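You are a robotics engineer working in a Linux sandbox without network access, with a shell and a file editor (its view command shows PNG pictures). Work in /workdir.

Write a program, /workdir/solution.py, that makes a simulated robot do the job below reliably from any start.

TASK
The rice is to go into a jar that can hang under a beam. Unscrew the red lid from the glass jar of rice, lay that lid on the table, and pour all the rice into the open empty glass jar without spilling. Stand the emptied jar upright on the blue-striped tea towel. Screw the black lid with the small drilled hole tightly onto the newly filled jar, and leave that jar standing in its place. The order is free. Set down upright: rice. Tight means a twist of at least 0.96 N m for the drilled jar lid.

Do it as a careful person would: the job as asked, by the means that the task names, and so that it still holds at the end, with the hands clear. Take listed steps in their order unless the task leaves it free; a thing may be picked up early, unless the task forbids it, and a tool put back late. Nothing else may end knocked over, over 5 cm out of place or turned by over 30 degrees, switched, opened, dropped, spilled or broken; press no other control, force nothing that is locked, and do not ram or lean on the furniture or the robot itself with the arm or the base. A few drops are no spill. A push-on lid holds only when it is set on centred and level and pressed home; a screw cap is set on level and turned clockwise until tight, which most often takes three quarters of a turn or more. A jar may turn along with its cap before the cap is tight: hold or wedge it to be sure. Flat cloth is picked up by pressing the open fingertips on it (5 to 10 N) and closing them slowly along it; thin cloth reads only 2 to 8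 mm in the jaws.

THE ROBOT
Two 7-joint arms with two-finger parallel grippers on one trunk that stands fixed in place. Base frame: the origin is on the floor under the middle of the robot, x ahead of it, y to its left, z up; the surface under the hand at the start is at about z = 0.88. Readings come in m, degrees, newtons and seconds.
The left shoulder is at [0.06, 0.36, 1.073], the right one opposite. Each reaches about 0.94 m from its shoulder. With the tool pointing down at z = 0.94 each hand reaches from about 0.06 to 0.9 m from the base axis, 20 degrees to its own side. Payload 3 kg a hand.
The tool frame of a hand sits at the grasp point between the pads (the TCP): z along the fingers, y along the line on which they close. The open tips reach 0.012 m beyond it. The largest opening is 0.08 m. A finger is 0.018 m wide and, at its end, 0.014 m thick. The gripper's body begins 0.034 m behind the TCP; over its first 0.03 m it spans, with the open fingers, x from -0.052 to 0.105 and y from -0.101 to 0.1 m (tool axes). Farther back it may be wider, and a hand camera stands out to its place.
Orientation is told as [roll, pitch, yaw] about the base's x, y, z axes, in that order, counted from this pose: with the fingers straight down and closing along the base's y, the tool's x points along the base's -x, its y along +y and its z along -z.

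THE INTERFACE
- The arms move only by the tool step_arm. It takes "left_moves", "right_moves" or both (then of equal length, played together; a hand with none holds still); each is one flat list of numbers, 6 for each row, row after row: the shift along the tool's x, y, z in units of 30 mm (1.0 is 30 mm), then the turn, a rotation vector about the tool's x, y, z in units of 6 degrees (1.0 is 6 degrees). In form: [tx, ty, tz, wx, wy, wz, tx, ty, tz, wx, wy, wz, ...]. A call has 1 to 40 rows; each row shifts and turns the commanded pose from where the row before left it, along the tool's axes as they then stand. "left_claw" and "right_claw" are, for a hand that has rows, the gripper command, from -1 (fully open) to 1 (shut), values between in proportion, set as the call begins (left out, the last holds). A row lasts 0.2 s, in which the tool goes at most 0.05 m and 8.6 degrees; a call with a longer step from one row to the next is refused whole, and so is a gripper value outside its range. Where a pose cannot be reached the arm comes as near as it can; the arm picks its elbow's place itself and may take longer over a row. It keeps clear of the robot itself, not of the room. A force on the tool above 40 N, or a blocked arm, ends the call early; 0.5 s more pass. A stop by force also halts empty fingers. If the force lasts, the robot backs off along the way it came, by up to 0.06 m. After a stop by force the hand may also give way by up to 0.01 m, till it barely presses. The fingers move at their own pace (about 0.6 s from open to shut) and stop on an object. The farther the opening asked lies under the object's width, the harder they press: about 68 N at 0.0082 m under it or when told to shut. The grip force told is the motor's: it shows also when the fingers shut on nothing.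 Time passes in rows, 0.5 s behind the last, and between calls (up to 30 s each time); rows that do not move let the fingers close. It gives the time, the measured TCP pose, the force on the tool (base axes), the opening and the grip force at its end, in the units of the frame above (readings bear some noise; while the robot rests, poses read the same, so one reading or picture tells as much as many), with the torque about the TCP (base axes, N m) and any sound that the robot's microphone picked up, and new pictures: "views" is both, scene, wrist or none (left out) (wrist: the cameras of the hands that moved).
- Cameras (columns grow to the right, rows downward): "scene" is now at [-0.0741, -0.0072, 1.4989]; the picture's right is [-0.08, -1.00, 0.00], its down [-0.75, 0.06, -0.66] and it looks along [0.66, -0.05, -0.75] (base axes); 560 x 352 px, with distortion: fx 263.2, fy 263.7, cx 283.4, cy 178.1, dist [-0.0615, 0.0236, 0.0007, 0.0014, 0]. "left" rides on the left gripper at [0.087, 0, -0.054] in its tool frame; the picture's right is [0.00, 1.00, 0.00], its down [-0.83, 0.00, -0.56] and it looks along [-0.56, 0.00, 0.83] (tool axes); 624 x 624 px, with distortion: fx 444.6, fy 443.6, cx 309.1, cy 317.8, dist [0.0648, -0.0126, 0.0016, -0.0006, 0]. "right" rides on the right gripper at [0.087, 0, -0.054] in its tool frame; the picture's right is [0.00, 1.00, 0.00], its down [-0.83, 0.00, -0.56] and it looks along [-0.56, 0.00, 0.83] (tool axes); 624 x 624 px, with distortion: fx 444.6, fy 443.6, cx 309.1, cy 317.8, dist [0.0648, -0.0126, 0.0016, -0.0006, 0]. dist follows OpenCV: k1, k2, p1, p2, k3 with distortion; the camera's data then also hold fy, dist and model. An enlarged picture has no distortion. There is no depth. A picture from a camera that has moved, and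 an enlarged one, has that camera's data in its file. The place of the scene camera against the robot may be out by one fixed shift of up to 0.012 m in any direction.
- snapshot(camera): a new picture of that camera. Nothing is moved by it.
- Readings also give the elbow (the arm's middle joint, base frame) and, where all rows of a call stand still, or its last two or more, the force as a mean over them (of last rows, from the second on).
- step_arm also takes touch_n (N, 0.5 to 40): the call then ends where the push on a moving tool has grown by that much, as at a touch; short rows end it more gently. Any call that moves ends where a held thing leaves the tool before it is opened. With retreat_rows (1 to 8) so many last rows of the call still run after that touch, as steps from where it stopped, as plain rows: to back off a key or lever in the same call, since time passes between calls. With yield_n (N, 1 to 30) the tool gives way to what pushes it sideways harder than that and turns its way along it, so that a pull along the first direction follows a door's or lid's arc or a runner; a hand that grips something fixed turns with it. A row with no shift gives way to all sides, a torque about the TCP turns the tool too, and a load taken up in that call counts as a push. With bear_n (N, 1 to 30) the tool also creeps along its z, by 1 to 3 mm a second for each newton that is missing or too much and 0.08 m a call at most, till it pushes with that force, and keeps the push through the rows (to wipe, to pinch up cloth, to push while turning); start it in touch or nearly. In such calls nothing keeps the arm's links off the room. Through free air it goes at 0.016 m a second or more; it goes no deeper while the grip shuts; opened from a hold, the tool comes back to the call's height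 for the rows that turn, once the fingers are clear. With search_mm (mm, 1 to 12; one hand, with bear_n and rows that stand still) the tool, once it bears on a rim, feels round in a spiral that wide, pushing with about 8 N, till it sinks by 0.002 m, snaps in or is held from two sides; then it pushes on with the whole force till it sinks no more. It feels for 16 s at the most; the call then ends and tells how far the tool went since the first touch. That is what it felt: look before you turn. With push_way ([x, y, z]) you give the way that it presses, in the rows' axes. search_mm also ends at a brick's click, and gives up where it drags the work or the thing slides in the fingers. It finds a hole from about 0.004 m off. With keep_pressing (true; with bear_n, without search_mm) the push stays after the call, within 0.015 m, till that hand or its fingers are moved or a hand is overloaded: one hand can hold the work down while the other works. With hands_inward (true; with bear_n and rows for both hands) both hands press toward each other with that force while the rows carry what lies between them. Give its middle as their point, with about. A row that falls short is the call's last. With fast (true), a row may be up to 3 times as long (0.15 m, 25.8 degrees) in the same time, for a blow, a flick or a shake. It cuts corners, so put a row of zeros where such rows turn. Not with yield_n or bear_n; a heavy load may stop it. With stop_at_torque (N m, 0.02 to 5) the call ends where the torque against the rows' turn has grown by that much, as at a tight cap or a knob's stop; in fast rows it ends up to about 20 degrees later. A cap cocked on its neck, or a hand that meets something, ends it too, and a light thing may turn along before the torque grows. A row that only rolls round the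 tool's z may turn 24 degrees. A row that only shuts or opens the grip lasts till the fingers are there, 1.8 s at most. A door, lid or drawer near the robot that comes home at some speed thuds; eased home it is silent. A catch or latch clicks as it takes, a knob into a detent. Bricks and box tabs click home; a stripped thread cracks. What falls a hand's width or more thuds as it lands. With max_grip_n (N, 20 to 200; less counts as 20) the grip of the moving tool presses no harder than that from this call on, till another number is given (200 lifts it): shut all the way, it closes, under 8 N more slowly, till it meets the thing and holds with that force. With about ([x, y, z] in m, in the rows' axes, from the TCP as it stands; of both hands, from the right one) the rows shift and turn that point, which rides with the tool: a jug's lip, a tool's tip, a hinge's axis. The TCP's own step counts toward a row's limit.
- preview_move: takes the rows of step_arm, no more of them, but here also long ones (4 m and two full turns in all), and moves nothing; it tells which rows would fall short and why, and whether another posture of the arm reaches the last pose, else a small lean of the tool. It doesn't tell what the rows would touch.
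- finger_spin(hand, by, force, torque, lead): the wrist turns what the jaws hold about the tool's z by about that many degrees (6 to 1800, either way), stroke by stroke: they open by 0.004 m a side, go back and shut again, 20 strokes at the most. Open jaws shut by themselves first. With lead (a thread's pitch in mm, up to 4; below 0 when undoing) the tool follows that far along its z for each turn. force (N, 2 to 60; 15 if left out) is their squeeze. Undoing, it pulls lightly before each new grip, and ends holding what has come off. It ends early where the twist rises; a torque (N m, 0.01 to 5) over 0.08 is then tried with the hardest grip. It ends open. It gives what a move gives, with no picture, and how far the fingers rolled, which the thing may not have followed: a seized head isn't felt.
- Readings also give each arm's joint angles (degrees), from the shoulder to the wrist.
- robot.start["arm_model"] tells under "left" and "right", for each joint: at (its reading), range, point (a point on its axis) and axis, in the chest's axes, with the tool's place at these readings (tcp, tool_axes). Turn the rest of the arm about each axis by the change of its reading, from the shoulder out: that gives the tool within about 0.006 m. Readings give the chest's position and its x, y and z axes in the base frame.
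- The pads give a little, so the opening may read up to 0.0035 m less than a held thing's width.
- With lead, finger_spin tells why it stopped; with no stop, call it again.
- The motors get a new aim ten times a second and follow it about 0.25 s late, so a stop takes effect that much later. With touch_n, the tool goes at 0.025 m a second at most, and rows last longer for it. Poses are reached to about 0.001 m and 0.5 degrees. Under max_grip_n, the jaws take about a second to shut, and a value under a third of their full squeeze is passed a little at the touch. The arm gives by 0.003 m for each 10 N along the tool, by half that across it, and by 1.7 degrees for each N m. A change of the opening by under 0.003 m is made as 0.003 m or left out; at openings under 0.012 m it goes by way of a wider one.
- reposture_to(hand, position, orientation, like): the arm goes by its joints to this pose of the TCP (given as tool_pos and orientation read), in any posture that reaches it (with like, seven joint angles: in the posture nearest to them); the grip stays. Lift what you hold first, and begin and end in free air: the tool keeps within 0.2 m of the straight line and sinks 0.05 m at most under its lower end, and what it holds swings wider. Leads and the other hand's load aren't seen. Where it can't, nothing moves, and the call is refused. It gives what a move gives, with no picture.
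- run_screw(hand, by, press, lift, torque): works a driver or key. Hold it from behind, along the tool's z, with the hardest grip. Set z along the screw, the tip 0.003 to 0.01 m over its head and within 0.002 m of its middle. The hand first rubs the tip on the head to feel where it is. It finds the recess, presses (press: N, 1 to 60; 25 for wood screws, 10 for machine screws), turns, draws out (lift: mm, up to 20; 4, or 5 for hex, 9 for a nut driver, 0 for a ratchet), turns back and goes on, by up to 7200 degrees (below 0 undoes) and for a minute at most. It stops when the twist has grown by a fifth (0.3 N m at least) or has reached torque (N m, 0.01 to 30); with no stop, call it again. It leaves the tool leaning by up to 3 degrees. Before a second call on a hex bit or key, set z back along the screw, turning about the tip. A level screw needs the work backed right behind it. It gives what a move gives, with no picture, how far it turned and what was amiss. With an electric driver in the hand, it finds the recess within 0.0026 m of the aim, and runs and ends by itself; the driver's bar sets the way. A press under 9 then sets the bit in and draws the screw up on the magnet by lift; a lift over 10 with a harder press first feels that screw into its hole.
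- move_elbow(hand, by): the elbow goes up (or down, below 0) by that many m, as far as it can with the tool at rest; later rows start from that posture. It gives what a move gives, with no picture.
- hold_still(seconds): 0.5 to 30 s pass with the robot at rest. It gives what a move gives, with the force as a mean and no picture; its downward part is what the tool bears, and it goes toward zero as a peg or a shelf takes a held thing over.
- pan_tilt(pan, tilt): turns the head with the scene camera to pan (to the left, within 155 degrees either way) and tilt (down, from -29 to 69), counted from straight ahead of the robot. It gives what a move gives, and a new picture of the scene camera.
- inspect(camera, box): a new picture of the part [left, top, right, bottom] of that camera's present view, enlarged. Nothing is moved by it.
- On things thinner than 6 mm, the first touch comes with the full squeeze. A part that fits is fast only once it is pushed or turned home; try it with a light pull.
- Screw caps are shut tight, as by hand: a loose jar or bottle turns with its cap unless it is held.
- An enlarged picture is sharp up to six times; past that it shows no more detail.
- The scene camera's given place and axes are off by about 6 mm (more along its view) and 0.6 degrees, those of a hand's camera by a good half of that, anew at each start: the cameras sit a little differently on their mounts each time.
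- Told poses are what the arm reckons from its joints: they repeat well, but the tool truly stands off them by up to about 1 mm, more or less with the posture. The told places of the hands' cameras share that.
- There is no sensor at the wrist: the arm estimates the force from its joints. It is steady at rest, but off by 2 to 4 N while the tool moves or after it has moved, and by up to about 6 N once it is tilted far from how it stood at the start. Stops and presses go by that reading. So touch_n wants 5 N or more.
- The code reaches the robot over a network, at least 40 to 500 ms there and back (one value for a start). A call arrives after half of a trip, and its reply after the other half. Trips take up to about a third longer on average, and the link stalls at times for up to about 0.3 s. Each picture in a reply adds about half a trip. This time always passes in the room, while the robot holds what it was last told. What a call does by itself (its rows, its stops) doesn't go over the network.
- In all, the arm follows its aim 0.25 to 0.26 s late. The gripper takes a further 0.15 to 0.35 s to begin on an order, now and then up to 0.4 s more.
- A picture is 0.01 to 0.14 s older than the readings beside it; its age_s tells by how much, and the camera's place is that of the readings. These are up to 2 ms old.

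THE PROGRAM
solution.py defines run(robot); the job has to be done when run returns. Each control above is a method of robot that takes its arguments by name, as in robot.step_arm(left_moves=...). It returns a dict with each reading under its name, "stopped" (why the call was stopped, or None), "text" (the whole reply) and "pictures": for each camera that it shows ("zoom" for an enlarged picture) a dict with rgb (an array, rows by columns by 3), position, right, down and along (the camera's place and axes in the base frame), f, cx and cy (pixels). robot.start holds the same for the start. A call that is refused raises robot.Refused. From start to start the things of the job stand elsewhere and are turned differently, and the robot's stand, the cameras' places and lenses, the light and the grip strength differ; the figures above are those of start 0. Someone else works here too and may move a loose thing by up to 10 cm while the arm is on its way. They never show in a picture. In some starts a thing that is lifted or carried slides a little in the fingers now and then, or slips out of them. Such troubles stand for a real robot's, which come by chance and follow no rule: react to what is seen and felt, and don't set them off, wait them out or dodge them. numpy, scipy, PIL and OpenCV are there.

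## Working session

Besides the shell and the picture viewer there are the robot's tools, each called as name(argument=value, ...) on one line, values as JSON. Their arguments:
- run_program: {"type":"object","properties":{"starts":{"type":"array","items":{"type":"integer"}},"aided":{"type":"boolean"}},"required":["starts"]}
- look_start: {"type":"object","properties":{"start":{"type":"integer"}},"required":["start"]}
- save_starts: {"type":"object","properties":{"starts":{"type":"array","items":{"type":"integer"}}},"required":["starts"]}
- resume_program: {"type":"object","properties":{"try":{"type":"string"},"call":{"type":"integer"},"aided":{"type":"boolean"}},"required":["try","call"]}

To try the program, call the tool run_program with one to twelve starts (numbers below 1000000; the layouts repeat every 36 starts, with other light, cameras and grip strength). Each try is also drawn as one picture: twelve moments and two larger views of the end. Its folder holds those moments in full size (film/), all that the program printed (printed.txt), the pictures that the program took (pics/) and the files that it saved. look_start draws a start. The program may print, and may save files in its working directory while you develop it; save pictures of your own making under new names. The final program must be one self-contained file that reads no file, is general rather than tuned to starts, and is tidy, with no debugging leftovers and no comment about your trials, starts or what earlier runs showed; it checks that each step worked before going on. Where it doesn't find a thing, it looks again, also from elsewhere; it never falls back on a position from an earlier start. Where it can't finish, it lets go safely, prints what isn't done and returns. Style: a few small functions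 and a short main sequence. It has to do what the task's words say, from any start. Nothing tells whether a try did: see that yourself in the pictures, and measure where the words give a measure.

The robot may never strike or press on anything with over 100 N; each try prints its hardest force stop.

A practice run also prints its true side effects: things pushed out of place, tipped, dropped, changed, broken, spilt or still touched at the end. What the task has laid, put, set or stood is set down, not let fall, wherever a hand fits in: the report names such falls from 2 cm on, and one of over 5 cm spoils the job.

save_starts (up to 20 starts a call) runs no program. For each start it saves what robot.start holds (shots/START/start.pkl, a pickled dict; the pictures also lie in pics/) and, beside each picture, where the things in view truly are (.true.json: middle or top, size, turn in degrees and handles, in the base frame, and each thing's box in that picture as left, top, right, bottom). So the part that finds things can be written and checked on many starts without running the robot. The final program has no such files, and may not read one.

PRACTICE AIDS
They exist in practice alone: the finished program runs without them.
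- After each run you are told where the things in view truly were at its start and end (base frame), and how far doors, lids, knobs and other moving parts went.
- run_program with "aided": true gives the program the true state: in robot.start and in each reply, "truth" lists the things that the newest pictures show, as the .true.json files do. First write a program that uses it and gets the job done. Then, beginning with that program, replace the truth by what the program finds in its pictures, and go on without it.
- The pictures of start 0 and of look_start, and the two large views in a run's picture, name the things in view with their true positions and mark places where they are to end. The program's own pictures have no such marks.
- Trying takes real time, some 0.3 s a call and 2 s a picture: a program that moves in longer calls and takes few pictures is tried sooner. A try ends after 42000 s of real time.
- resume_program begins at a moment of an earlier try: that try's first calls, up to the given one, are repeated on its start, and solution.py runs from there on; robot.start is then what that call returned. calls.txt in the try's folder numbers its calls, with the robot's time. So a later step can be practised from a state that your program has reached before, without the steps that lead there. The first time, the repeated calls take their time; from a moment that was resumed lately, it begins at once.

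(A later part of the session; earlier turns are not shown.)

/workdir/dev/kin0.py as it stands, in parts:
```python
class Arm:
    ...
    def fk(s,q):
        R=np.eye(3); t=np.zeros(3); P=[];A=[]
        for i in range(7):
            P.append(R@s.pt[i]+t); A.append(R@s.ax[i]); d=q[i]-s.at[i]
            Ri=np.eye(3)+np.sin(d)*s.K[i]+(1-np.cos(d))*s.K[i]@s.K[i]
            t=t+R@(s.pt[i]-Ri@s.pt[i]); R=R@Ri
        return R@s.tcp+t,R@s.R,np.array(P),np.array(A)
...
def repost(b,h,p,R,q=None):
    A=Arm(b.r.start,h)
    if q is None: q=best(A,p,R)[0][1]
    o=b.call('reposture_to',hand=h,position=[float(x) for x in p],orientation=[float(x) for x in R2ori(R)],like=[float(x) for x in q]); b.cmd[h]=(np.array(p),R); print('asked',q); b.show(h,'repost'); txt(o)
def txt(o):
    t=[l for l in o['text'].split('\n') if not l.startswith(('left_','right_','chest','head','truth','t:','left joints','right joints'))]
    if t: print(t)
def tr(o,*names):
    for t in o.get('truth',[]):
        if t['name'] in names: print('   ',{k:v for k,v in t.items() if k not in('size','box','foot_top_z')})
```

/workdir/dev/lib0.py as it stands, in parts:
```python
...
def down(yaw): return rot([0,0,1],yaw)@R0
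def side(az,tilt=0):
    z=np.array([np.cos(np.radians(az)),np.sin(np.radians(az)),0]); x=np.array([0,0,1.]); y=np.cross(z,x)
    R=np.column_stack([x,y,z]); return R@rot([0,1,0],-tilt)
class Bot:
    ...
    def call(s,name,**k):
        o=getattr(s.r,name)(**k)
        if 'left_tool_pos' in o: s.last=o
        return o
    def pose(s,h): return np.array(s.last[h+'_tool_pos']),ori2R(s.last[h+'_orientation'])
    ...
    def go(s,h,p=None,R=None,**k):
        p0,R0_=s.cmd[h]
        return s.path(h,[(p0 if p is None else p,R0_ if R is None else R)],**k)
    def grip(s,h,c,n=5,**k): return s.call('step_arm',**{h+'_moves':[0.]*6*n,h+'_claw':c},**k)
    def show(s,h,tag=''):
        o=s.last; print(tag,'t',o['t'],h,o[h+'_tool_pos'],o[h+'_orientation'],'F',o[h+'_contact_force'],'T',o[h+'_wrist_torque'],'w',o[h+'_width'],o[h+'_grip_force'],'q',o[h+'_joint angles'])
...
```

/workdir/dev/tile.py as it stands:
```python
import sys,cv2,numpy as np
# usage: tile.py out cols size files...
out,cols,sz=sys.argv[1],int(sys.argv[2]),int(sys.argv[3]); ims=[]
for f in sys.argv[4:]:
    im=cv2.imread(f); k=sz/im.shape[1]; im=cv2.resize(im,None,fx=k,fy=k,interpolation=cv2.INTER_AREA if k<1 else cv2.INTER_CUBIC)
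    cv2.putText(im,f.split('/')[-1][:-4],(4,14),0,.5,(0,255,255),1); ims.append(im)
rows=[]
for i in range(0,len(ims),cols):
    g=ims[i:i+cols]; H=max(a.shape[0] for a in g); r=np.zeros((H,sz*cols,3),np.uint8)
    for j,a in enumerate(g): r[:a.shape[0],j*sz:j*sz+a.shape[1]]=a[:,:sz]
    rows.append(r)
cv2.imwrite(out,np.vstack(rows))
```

resume_program(try="008_start23", call=31, aided=true)

```text
start 23: the program ran to its end; ended at 131 s after 44 calls; force stops 0; side effects: rice jar is still touched; picture: runs/009_start23/film.png
truly, at the start (base frame, m): rice jar middle [0.376, -0.255, 0.942], turned -150.0 degrees; jam jar middle [0.355, 0.027, 0.942], turned 4.0 degrees; tea towel middle [0.672, 0.199, 0.881], its own corners [[0.488, 0.329, 0.882], [0.486, 0.086, 0.881], [0.847, 0.077, 0.882], [0.85, 0.32, 0.882]], 100% lying open; drill driver chuck middle [0.613, -0.505, 1.098], turned to 0.0 degrees (shut 0.0, open 360.0); jar lid middle [0.376, -0.255, 1.001], turned -150.0 degrees; drill driver direction switch middle [0.567, -0.576, 1.062], slid to 0.004 (shut -0.004, open 0.004); drill driver trigger middle [0.58, -0.563, 1.043], slid to -0.0 (shut 0.0, open 0.009); drill driver middle [0.56, -0.586, 1.017], turned 55.0 degrees; timber block middle [0.54, -0.21, 0.902], turned -86.0 degrees; wood screw middle [0.546, -0.399, 0.887], turned 166.0 degrees; wood screw middle [0.557, -0.401, 0.887], turned -149.0 degrees; wood screw middle [0.514, -0.4, 0.887], turned 16.0 degrees; cross screwdriver middle [0.67, -0.4, 0.895], turned -82.0 degrees; wood screw middle [0.528, -0.401, 0.887], turned -19.0 degrees; screw tin middle [0.53, -0.4, 0.888], turned -90.0 degrees; wood screw middle [0.503, -0.4, 0.887], turned -29.0 degrees
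truly, at the end (base frame, m): rice jar middle [0.436, 0.048, 1.075], turned -137.0 degrees; jam jar middle [0.355, 0.027, 0.942], turned 4.0 degrees; tea towel middle [0.672, 0.199, 0.881], its own corners [[0.488, 0.329, 0.882], [0.486, 0.086, 0.881], [0.847, 0.077, 0.882], [0.85, 0.32, 0.882]], 100% lying open; drilled jar lid middle [0.34, 0.14, 0.885], turned -90.0 degrees; jar lid middle [0.259, -0.1, 0.885], turned 16.0 degrees; timber block middle [0.54, -0.21, 0.902], turned -86.0 degrees
truly, parts that move: drill driver chuck turns from 0 (shut) to 360 (open) degrees: 0 at the start, 0 to 0 on the way, 0 at the end; drill driver direction switch slides from -4 (shut) to 4 (open) mm: 4 at the start, 4 to 4 on the way, 4 at the end; drill driver trigger slides from 0 (shut) to 9 (open) mm: -0 at the start, -0 to -0 on the way, -0 at the end; drill driver battery release turns from 0 (shut) to 10 (open) degrees: -0 at the start, -0 to -0 on the way, -0 at the end
 w 0.07 67.5 q [18.7, 9.2, 8.3, 134.2, 98.9, 81.8, -49.2]
    {'name': 'rice jar', 'centre': [0.431, 0.047, 1.042], 'yaw': -84.0, 'tilt': 85}
    {'name': 'jam jar', 'centre': [0.355, 0.027, 0.942], 'yaw': 4.0, 'tilt': 0}
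95 t 94.1 right [0.4325, 0.0437, 1.0523] [89.9, -5.1, 14.8] F [3.5, 2.9, -3.2] T [-0.15, 0.17, 0.21] w 0.07 67.9 q [18.7, 7.0, 8.4, 135.5, 99.1, 81.7, -58.2]
    {'name': 'rice jar', 'centre': [0.425, 0.046, 1.052], 'yaw': -65.0, 'tilt': 95}
    {'name': 'jam jar', 'centre': [0.355, 0.027, 0.942], 'yaw': 4.0, 'tilt': 0}
102 t 99.0 right [0.4277, 0.042, 1.0592] [90.1, -11.9, 14.8] F [1.9, 3.1, -3.7] T [-0.04, 0.21, 0.2] w 0.07 68.0 q [18.7, 5.5, 8.4, 136.4, 99.3, 81.9, -64.5]
    {'name': 'rice jar', 'centre': [0.421, 0.044, 1.058], 'yaw': -54.0, 'tilt': 102}
    {'name': 'jam jar', 'centre': [0.355, 0.027, 0.942], 'yaw': 4.0, 'tilt': 0}
110 t 103.6 right [0.4201, 0.0403, 1.0676] [89.9, -19.8, 15.2] F [3.0, 2.0, -2.6] T [-0.12, 0.24, 0.03] w 0.07 67.8 q [18.8, 3.4, 8.6, 137.6, 99.1, 82.0, -71.5]
    {'name': 'rice jar', 'centre': [0.413, 0.042, 1.066], 'yaw': -42.0, 'tilt': 110}
    {'name': 'jam jar', 'centre': [0.355, 0.027, 0.942], 'yaw': 4.0, 'tilt': 0}
118 t 108.2 right [0.412, 0.0382, 1.0747] [89.7, -27.9, 15.2] F [2.3, 1.8, -4.0] T [-0.08, 0.3, 0.26] w 0.07 68.1 q [18.9, 1.3, 8.7, 139.1, 99.4, 81.7, -79.0]
    {'name': 'rice jar', 'centre': [0.406, 0.04, 1.072], 'yaw': -34.0, 'tilt': 118}
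    {'name': 'jam jar', 'centre': [0.355, 0.027, 0.942], 'yaw': 4.0, 'tilt': 0}
126 t 113.3 right [0.4037, 0.0354, 1.0806] [90.0, -35.9, 15.0] F [2.7, 1.2, -2.4] T [-0.13, 0.18, 0.27] w 0.07 67.2 q [18.9, -0.7, 8.9, 140.8, 100.0, 81.9, -86.7]
    {'name': 'rice jar', 'centre': [0.398, 0.038, 1.077], 'yaw': -27.0, 'tilt': 126}
    {'name': 'jam jar', 'centre': [0.355, 0.027, 0.942], 'yaw': 4.0, 'tilt': 0}
135 t 118.2 right [0.3932, 0.0331, 1.0854] [89.7, -45.0, 15.1] F [3.7, 0.8, -3.5] T [0.18, 0.15, 0.17] w 0.07 67.2 q [19.1, -3.1, 9.1, 142.7, 100.4, 81.6, -95.3]
    {'name': 'rice jar', 'centre': [0.388, 0.036, 1.081], 'yaw': -22.0, 'tilt': 135}
    {'name': 'jam jar', 'centre': [0.355, 0.027, 0.942], 'yaw': 4.0, 'tilt': 0}
150 t 124.2 right [0.3739, 0.0281, 1.0891] [89.7, -59.9, 15.1] F [2.4, 1.1, -2.6] T [-0.11, 0.17, 0.02] w 0.07 67.2 q [19.4, -6.7, 9.5, 146.2, 101.3, 81.7, -110.2]
    {'name': 'rice jar', 'centre': [0.369, 0.031, 1.084], 'yaw': -17.0, 'tilt': 150}
    {'name': 'jam jar', 'centre': [0.355, 0.027, 0.942], 'yaw': 4.0, 'tilt': 0}
```

```bash
cd /workdir; P=runs/009_start23/pics; python3 dev/tile.py dev/v.png 5 330 $(ls $P/*_zoom.png | sort) $(ls $P/*_right.png | sort | tail -4)
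```

```text
(no output)
```

View /workdir/dev/v.png

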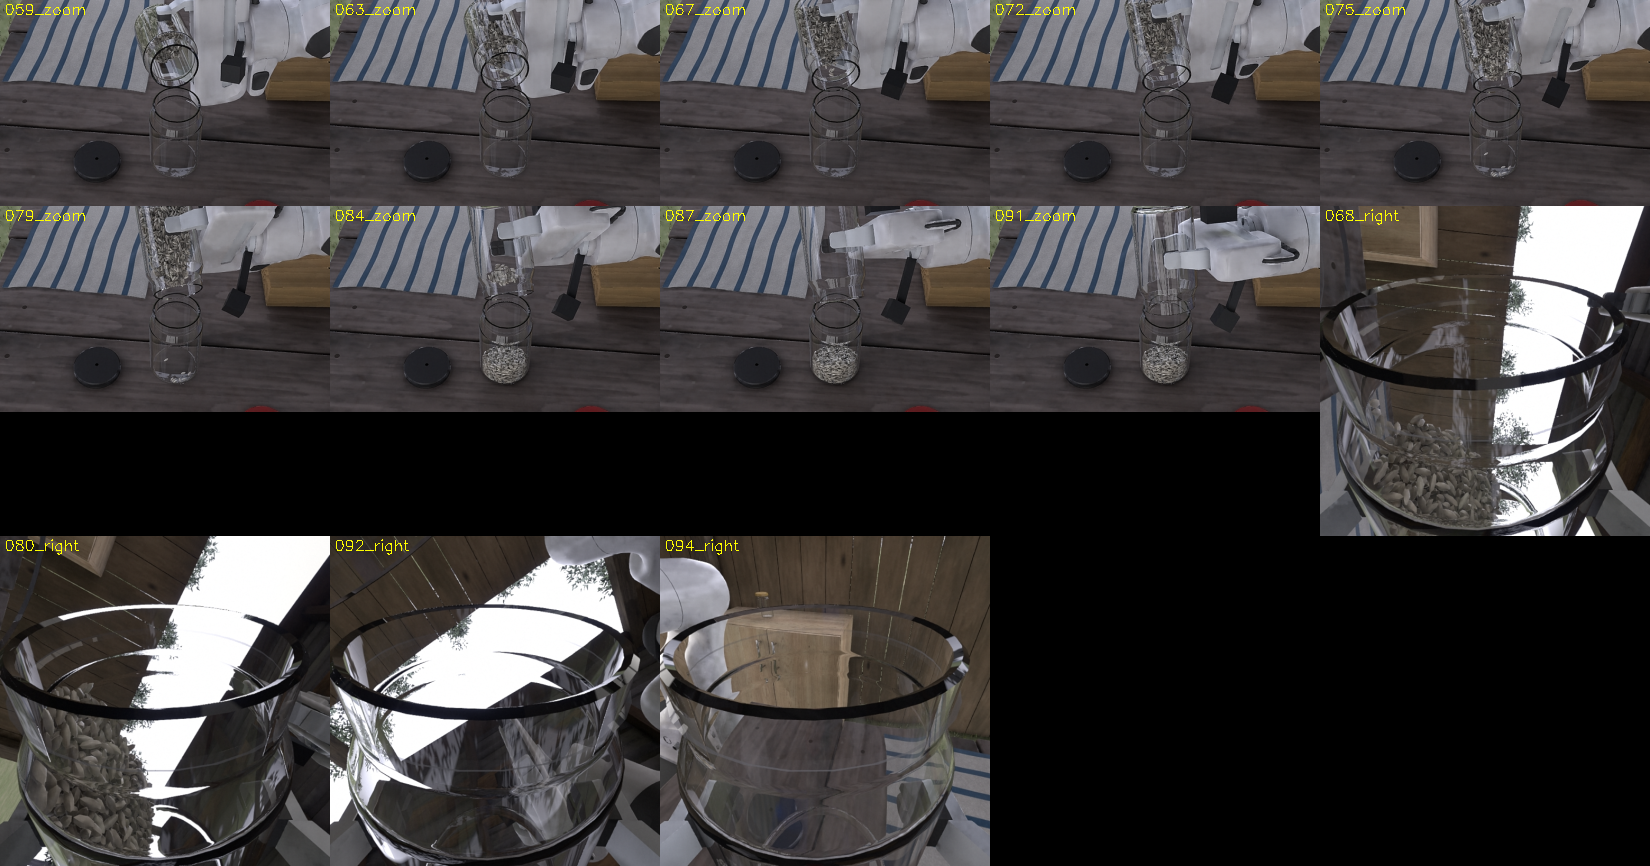

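```bash
cd /workdir; cat dev/lib0.py dev/kin0.py > solution.py; cat >> solution.py <<'E'
def run(robot):
    b=Bot(robot)
    jam=np.array([.355,.027,.88]); H=.057; tw=np.array([.63,.19,.883]); lid=np.array([.34,.14,.88])
    def S(tag):
        o=b.last; print(tag,o['t'],*[o[h+k] for h in('left',) for k in ('_tool_pos','_orientation','_contact_force','_wrist_torque','_width')],o['right_contact_force'],o['right_wrist_torque']); txt(o)
    b.go('left',[.3,.45,1.25],down(0))
    b.go('right',tw+[0,0,.22],side(95)); b.go('right',tw+[0,0,H+.012]); b.go('right',tw+[0,0,H-.006],touch_n=5); b.show('right')
    b.grip('right',-1,n=2); z=side(95)[:,2]; b.go('right',tw+[0,0,H+.002]-.06*z,views='both');  tr(b.last,'rice jar'); b.go('right',tw+[0,0,.2]-.06*z)
    R=side(105); z=R[:,2]
    b.go('right',jam-.07*z+[0,0,.2],R)
    b.go('left',lid+[0,0,.25],down(-90)); b.go('left',lid+[0,0,.04],views='wrist');  b.go('left',lid+[0,0,.008],touch_n=5); S('table'); b.go('left',lid+[0,0,.0135]); b.grip('left',1,n=2); S('lid')
    b.go('left',lid+[0,0,.25],views='wrist');  tr(b.last,'drilled jar lid')
    b.go('right',jam-.07*z+[0,0,H],R); b.go('right',jam-.02*z+[0,0,H],R); b.go('right',jam-.004*z+[0,0,H],R,touch_n=6); b.grip('right',1,n=2); b.show('right')
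    b.go('left',jam+[0,0,.25],down(-75+28),views='wrist'); b.go('left',jam+[0,0,.15],views='both'); b.call('snapshot',camera='right'); S('over')
    b.go('left',jam+[0,0,.12],touch_n=6); S('touch'); o=b.call('snapshot',camera='right'); tr(o,'drilled jar lid','jam jar')
    for i in range(8):
        for a in range(4):
            o=b.call('step_arm',left_moves=[0,0,0,0,0,14/6/2]*2,bear_n=8,stop_at_torque=1.2); S((i,a))
            if o['stopped']: break
        o2=b.call('snapshot',camera='right'); tr(o2,'drilled jar lid','jam jar')
        if o['stopped'] or abs(o['left_wrist_torque'][2])>1.3: break
        b.cmd['left']=b.pose('left')
        b.grip('left',-1,n=1); S('open')
        b.go('left',R=down(-75+28)); b.grip('left',1,n=1); S('shut')
E
```

```text
(no output)
```

resume_program(try="009_start23", call=75, aided=true)

```text
start 23: the program ran to its end; ended at 200 s after 44 calls; force stops 1, the hardest at 40 N; side effects: jar a is still touched; jar a/cap is still touched; picture: runs/010_start23/film.png
truly, at the start (base frame, m): rice jar middle [0.376, -0.255, 0.942], turned -150.0 degrees; jam jar middle [0.355, 0.027, 0.942], turned 4.0 degrees; tea towel middle [0.672, 0.199, 0.881], its own corners [[0.488, 0.329, 0.882], [0.486, 0.086, 0.881], [0.847, 0.077, 0.882], [0.85, 0.32, 0.882]], 100% lying open; drill driver chuck middle [0.613, -0.505, 1.098], turned to 0.0 degrees (shut 0.0, open 360.0); jar lid middle [0.376, -0.255, 1.001], turned -150.0 degrees; drill driver direction switch middle [0.567, -0.576, 1.062], slid to 0.004 (shut -0.004, open 0.004); drill driver trigger middle [0.58, -0.563, 1.043], slid to -0.0 (shut 0.0, open 0.009); drill driver middle [0.56, -0.586, 1.017], turned 55.0 degrees; timber block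 middle [0.54, -0.21, 0.902], turned -86.0 degrees; wood screw middle [0.546, -0.399, 0.887], turned 166.0 degrees; wood screw middle [0.557, -0.401, 0.887], turned -149.0 degrees; wood screw middle [0.514, -0.4, 0.887], turned 16.0 degrees; cross screwdriver middle [0.67, -0.4, 0.895], turned -82.0 degrees; wood screw middle [0.528, -0.401, 0.887], turned -19.0 degrees; screw tin middle [0.53, -0.4, 0.888], turned -90.0 degrees; wood screw middle [0.503, -0.4, 0.887], turned -29.0 degrees
truly, at the end (base frame, m): jam jar middle [0.355, 0.027, 0.943], turned -5.0 degrees; tea towel middle [0.672, 0.199, 0.881], its own corners [[0.488, 0.329, 0.882], [0.486, 0.086, 0.881], [0.847, 0.077, 0.882], [0.85, 0.32, 0.882]], 100% lying open; drilled jar lid middle [0.355, 0.027, 1.001], turned 160.0 degrees; jar lid middle [0.259, -0.1, 0.885], turned 16.0 degrees; timber block middle [0.54, -0.21, 0.902], turned -86.0 degrees
truly, parts that move: drill driver chuck turns from 0 (shut) to 360 (open) degrees: 0 at the start, 0 to 0 on the way, 0 at the end; drill driver direction switch slides from -4 (shut) to 4 (open) mm: 4 at the start, 4 to 4 on the way, 4 at the end; drill driver trigger slides from 0 (shut) to 9 (open) mm: -0 at the start, -0 to -0 on the way, -0 at the end; drill driver battery release turns from 0 (shut) to 10 (open) degrees: -0 at the start, -0 to -0 on the way, -0 at the end
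9 [0.0, 1.9, -0.6] [0.0, 0.02, 0.15]
['stops so far: 1, the hardest at 40 N']
shut 183.1 [0.3547, 0.0267, 1.0074] [0.0, 0.2, -47.1] [-0.2, 0.7, 1.2] [-0.13, -0.05, -0.08] 0.0683 [0.6, 1.9, -0.5] [0.01, 0.05, 0.18]
['stops so far: 1, the hardest at 40 N']
(1, 0) 184.2 [0.3547, 0.0266, 1.0071] [0.0, 0.2, -60.9] [-1.7, 1.4, 7.1] [0.13, -0.05, -0.09] 0.0683 [1.8, 1.7, -0.1] [-0.33, -0.06, 0.13]
['stops so far: 1, the hardest at 40 N']
(1, 1) 185.5 [0.3548, 0.0264, 1.0067] [0.0, 0.2, -75.0] [-1.6, 1.6, 7.5] [-0.02, 0.04, -0.09] 0.0683 [0.4, 1.6, 1.4] [-0.31, 0.0, 0.28]
['stops so far: 1, the hardest at 40 N']
(1, 2) 186.7 [0.3547, 0.0263, 1.0063] [0.0, 0.2, -89.1] [-1.6, 0.7, 6.1] [0.01, 0.08, -0.09] 0.0683 [2.6, 1.6, -1.3] [-0.29, -0.02, 0.43]
['stops so far: 1, the hardest at 40 N']
(1, 3) 187.9 [0.3545, 0.0266, 1.0061] [0.0, 0.1, -103.2] [-1.7, -2.0, 6.3] [0.04, 0.0, 0.01] 0.0683 [2.1, 2.4, -1.2] [-0.13, 0.13, 0.45]
['stops so far: 1, the hardest at 40 N']
    {'name': 'jam jar', 'centre': [0.355, 0.026, 0.943], 'yaw': 3.0, 'tilt': 0}
    {'name': 'drilled jar lid', 'centre': [0.355, 0.026, 1.002], 'yaw': -159.0, 'tilt': 0}
open 190.2 [0.3544, 0.0267, 1.0061] [0.0, 0.1, -103.1] [-1.1, 0.0, 0.1] [-0.01, -0.08, -0.06] 0.0799 [1.6, 2.3, -1.0] [-0.08, 0.14, 0.54]
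['stops so far: 1, the hardest at 40 N']
shut 194.4 [0.3547, 0.0266, 1.0027] [0.0, 0.1, -46.8] [0.0, -0.1, -0.1] [0.11, -0.01, -0.19] 0.0677 [2.0, 2.3, -0.8] [-0.06, 0.13, 0.55]
['stops so far: 1, the hardest at 40 N']
(2, 0) 195.6 [0.3551, 0.0268, 1.0024] [0.0, 0.1, -60.2] [-4.1, 4.9, 11.5] [-0.05, -0.11, 0.46] 0.0677 [2.2, 3.5, -1.1] [-0.01, 0.21, -0.13]
['stops so far: 1, the hardest at 40 N']
(2, 1) 196.8 [0.3557, 0.0267, 1.0023] [-0.1, 0.2, -72.9] [-3.6, 2.0, 8.3] [-0.02, -0.05, 1.23] 0.0677 [3.7, 3.9, -1.5] [0.08, 0.24, -0.86]
['stops so far: 1, the hardest at 40 N']
(2, 2) 198.5 [0.3553, 0.0267, 1.0016] [0.0, -0.2, -86.9] [-1.5, -2.0, 5.9] [0.03, -0.1, 1.16] 0.0663 [5.2, 3.6, -0.7] [-0.1, 0.24, -1.01]
['stops so far: 1, the hardest at 40 N']
(2, 3) 199.9 [0.3551, 0.0272, 1.0015] [0.0, -0.2, -95.0] [-4.6, 2.1, 0.0] [-0.47, -0.35, -0.28] 0.066 [4.9, 2.6, -1.8] [0.43, 0.56, 0.45]
['stops so far: 1, the hardest at 40 N', 'stopped in row 2 (left hand): the torque grew by the amount asked; the commanded pose is now the measured one']
    {'name': 'jam jar', 'centre': [0.355, 0.027, 0.943], 'yaw': -5.0, 'tilt': 0}
    {'name': 'drilled jar lid', 'centre': [0.355, 0.027, 1.001], 'yaw': 160.0, 'tilt': 0}
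```

```bash
cd /workdir; grep -v "^\['stops so" runs/010_start23/printed.txt | head -22 | cut -c1-200; P=runs/010_start23/pics; python3 dev/tile.py dev/v.png 5 330 $(ls $P/*_left.png $P/*_right.png | sort | awk -F/ '$4>"095"')
```

```text
STOP stopped in row 1 (right hand): the force on the tool changed by as much as was asked; the commanded pose now lies on the row's lin
 t 138.9 right [0.6307, 0.1895, 0.9378] [-13.8, 89.9, -99.0] F [3.4, 1.4, -1.0] T [-0.09, 0.23, 0.37] w 0.07 67.3 q [25.6, 50.6, 9.7, 83.8, 104.6, 65.9, 41.1]
    {'name': 'rice jar', 'centre': [0.629, 0.193, 0.943], 'yaw': -147.0, 'tilt': 0}
STOP stopped in row 1 (left hand): the force on the tool changed by as much as was asked; the commanded pose now lies on the row's line
table 153.6 [0.3424, 0.14, 0.8929] [0.3, -0.1, -89.7] [-1.1, 0.5, 0.9] [0.13, -0.11, -0.07] 0.0796 [3.5, 2.6, 0.3] [-0.04, 0.07, 0.41]
["stopped in row 1 (left hand): the force on the tool changed by as much as was asked; the commanded pose now lies on the row's line, as far along as the tool got"]
lid 156.7 [0.3402, 0.1399, 0.8927] [0.4, -0.1, -89.7] [-1.5, 0.3, -0.1] [0.15, -0.17, -0.04] 0.0683 [3.3, 2.6, 0.2] [-0.09, 0.04, 0.42]
    {'name': 'drilled jar lid', 'centre': [0.34, 0.14, 1.122], 'yaw': -90.0, 'tilt': 0}
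STOP stopped in row 4 (right hand): the force on the tool passed its limit at 40 N (the readings are from after the stop); the commande
 t 165.4 right [0.3562, 0.0233, 0.9374] [-151.7, 89.8, 133.6] F [2.1, 1.7, -0.8] T [-0.05, 0.2, 0.3] w 0.0687 67.9 q [17.1, 15.9, 11.4, 145.2, 101.2, 83.1, 18.3]
over 169.0 [0.355, 0.0269, 1.0299] [0.1, -0.2, -47.2] [-1.7, 0.3, 0.2] [-0.07, -0.08, -0.05] 0.0683 [2.3, 2.3, -0.9] [-0.04, 0.2, 0.28]
STOP stopped in row 1 (left hand): the force on the tool changed by as much as was asked; the commanded pose now lies on the row's line
touch 171.7 [0.3549, 0.0269, 1.0116] [0.2, -0.2, -47.2] [-1.2, 1.1, 1.1] [0.09, -0.08, 0.12] 0.0683 [1.6, 3.2, 0.1] [-0.02, 0.21, 0.19]
    {'name': 'jam jar', 'centre': [0.355, 0.027, 0.943], 'yaw': 4.0, 'tilt': 0}
    {'name': 'drilled jar lid', 'centre': [0.355, 0.027, 1.005], 'yaw': -47.0, 'tilt': 0}
(0, 0) 173.3 [0.3547, 0.0266, 1.0112] [0.4, -0.2, -60.8] [-2.2, 3.1, 10.3] [0.08, -0.01, -0.03] 0.0683 [1.9, 1.7, -0.1] [-0.03, 0.11, 0.04]
(0, 1) 174.5 [0.3546, 0.0265, 1.011] [0.3, -0.2, -74.9] [-2.4, 1.0, 6.4] [0.07, -0.15, -0.05] 0.0683 [1.8, 2.6, -0.1] [0.05, 0.07, 0.14]
(0, 2) 175.7 [0.3546, 0.0265, 1.0107] [0.3, -0.2, -88.9] [-3.4, 1.0, 6.2] [0.07, -0.2, -0.07] 0.0683 [1.7, 2.2, -0.2] [0.09, 0.07, 0.15]
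(0, 3) 176.9 [0.3544, 0.0266, 1.0104] [0.4, -0.2, -102.8] [-3.9, 2.0, 8.1] [-0.04, -0.09, -0.03] 0.0683 [0.2, 1.2, -0.3] [0.37, 0.3, 0.32]
    {'name': 'jam jar', 'centre': [0.354, 0.027, 0.943], 'yaw': 3.0, 'tilt': 0}
    {'name': 'drilled jar lid', 'centre': [0.354, 0.026, 1.003], 'yaw': -103.0, 'tilt': 0}
open 179.0 [0.3543, 0.0267, 1.0104] [0.4, -0.2, -102.9] [-1.7, -0.3, 1.0] [0.02, -0.12, -0.04] 0.0799 [0.0, 1.9, -0.6] [0.0, 0.02, 0.15]
```

View /workdir/dev/v.png

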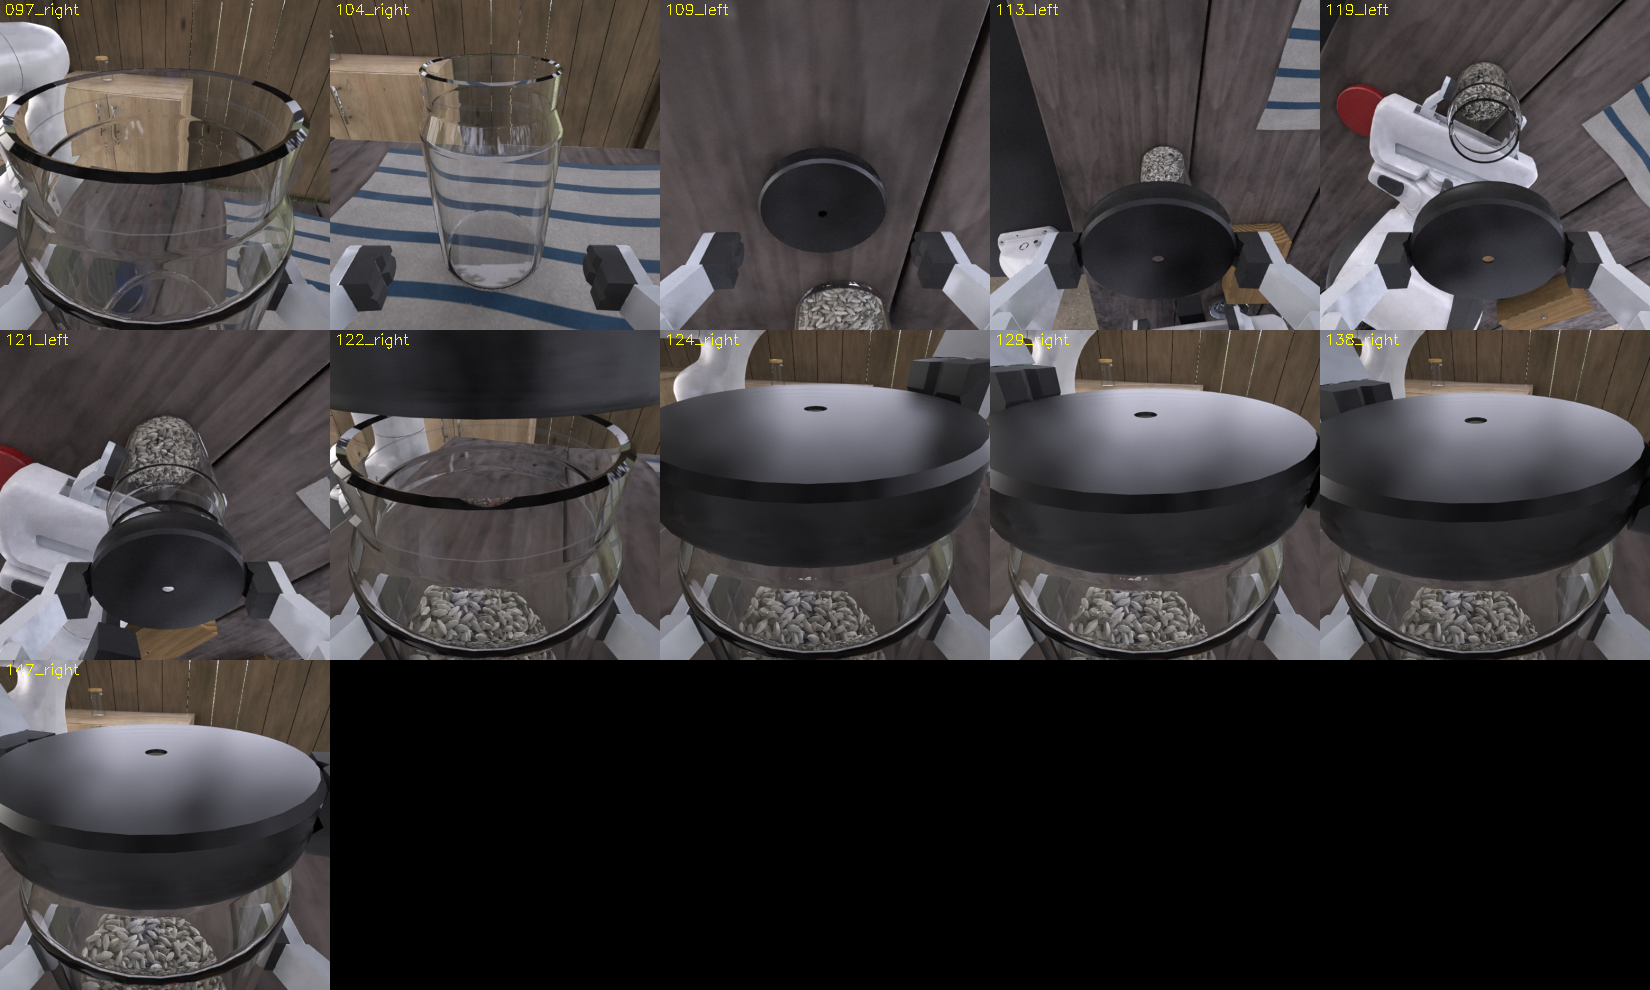

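```bash
cd /workdir
cat > dev/t4.py <<'E'
import pickle,numpy as np,cv2
np.set_printoptions(precision=3,suppress=True)
def back(p,u,v,z):
    K=np.array([[p['f'],0,p['cx']],[0,p['fy'],p['cy']],[0,0,1]]); x,y=cv2.undistortPoints(np.array([[[u,v]]],float),K,p['dist'])[0,0]
    d=p['right']*x+p['down']*y+p['along']; return p['position']+d*(z-p['position'][2])/d[2]
S=lambda s:pickle.load(open(f'shots/{s}/start.pkl','rb'))['pictures']['scene']
p=S(0); print('0 wall',back(p,95,169,0),back(p,40,240,0),'post',back(p,259,97,.88),back(p,432,88,.88),'corners',back(p,201,89,.88),back(p,151,277,.88))
p=S(2); print('2 wall',back(p,230,77,0),back(p,160,125,0),'cab',back(p,0,150,.85),back(p,100,170,.85))
p=S(13); print('13 post',back(p,213,148,.88),'corners',back(p,154,160,.88),back(p,258,305,.88))
E
python3 dev/t4.py; python3 dev/tile.py dev/v.png 3 560 shots/24/pics/000_scene.png shots/26/pics/000_scene.png shots/28/pics/000_scene.png shots/18/pics/000_scene.png shots/35/pics/000_scene.png shots/21/pics/000_scene.png
```

```text
0 wall [ 1.472  1.4   -0.   ] [0.843 1.513 0.   ] post [0.952 0.017 0.88 ] [ 0.976 -0.785  0.88 ] corners [1.046 0.281 0.88 ] [0.183 0.291 0.88 ]
2 wall [1.48  1.464 0.   ] [0.735 1.594 0.   ] cab [-0.069  1.087  0.85 ] [0.037 0.735 0.85 ]
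13 post [0.993 0.466 0.88 ] corners [0.859 0.721 0.88 ] [0.226 0.1   0.88 ]
```

View /workdir/dev/v.png

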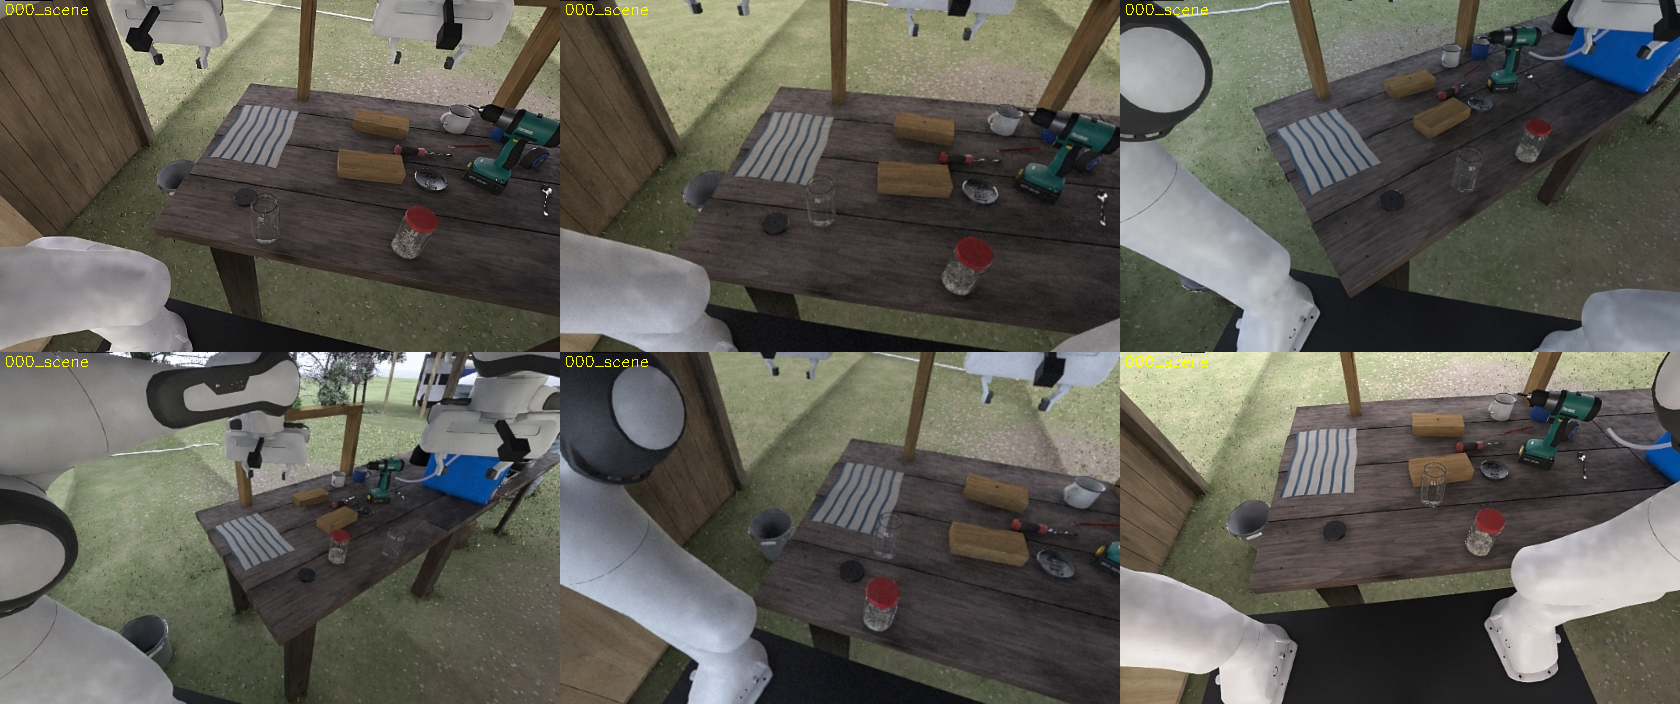

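```bash
cd /workdir; cat dev/lib0.py dev/kin0.py > solution.py; cat >> solution.py <<'E'
def run(robot):
    b=Bot(robot); D={'start':robot.start['pictures'],'truth':{}}
    def keep(k,o):
        for c,p in o['pictures'].items(): D[k+'_'+c]=p
        for t in o.get('truth',[]): D['truth'][t['name']]=t
    for t in robot.start['truth']: D['truth'][t['name']]=t
    for h in ('left','right'):
        A=Arm(robot.start,h); q=np.array([-50,-30,0,112,0,98,-70.]); p,R,_,_=A.fk(np.radians(q))
        repost(b,h,p,R,q)
    for h in ('left','right'): keep('park',b.call('snapshot',camera=h))
    keep('a',b.call('pan_tilt',pan=12,tilt=46))
    keep('a',b.call('inspect',camera='scene',box=[150,88,430,264]))
    keep('b',b.call('pan_tilt',pan=-22,tilt=46))
    keep('b',b.call('inspect',camera='scene',box=[130,88,410,264]))
    pickle.dump(D,open('survey.pkl','wb'))
E
```

```text
(no output)
```

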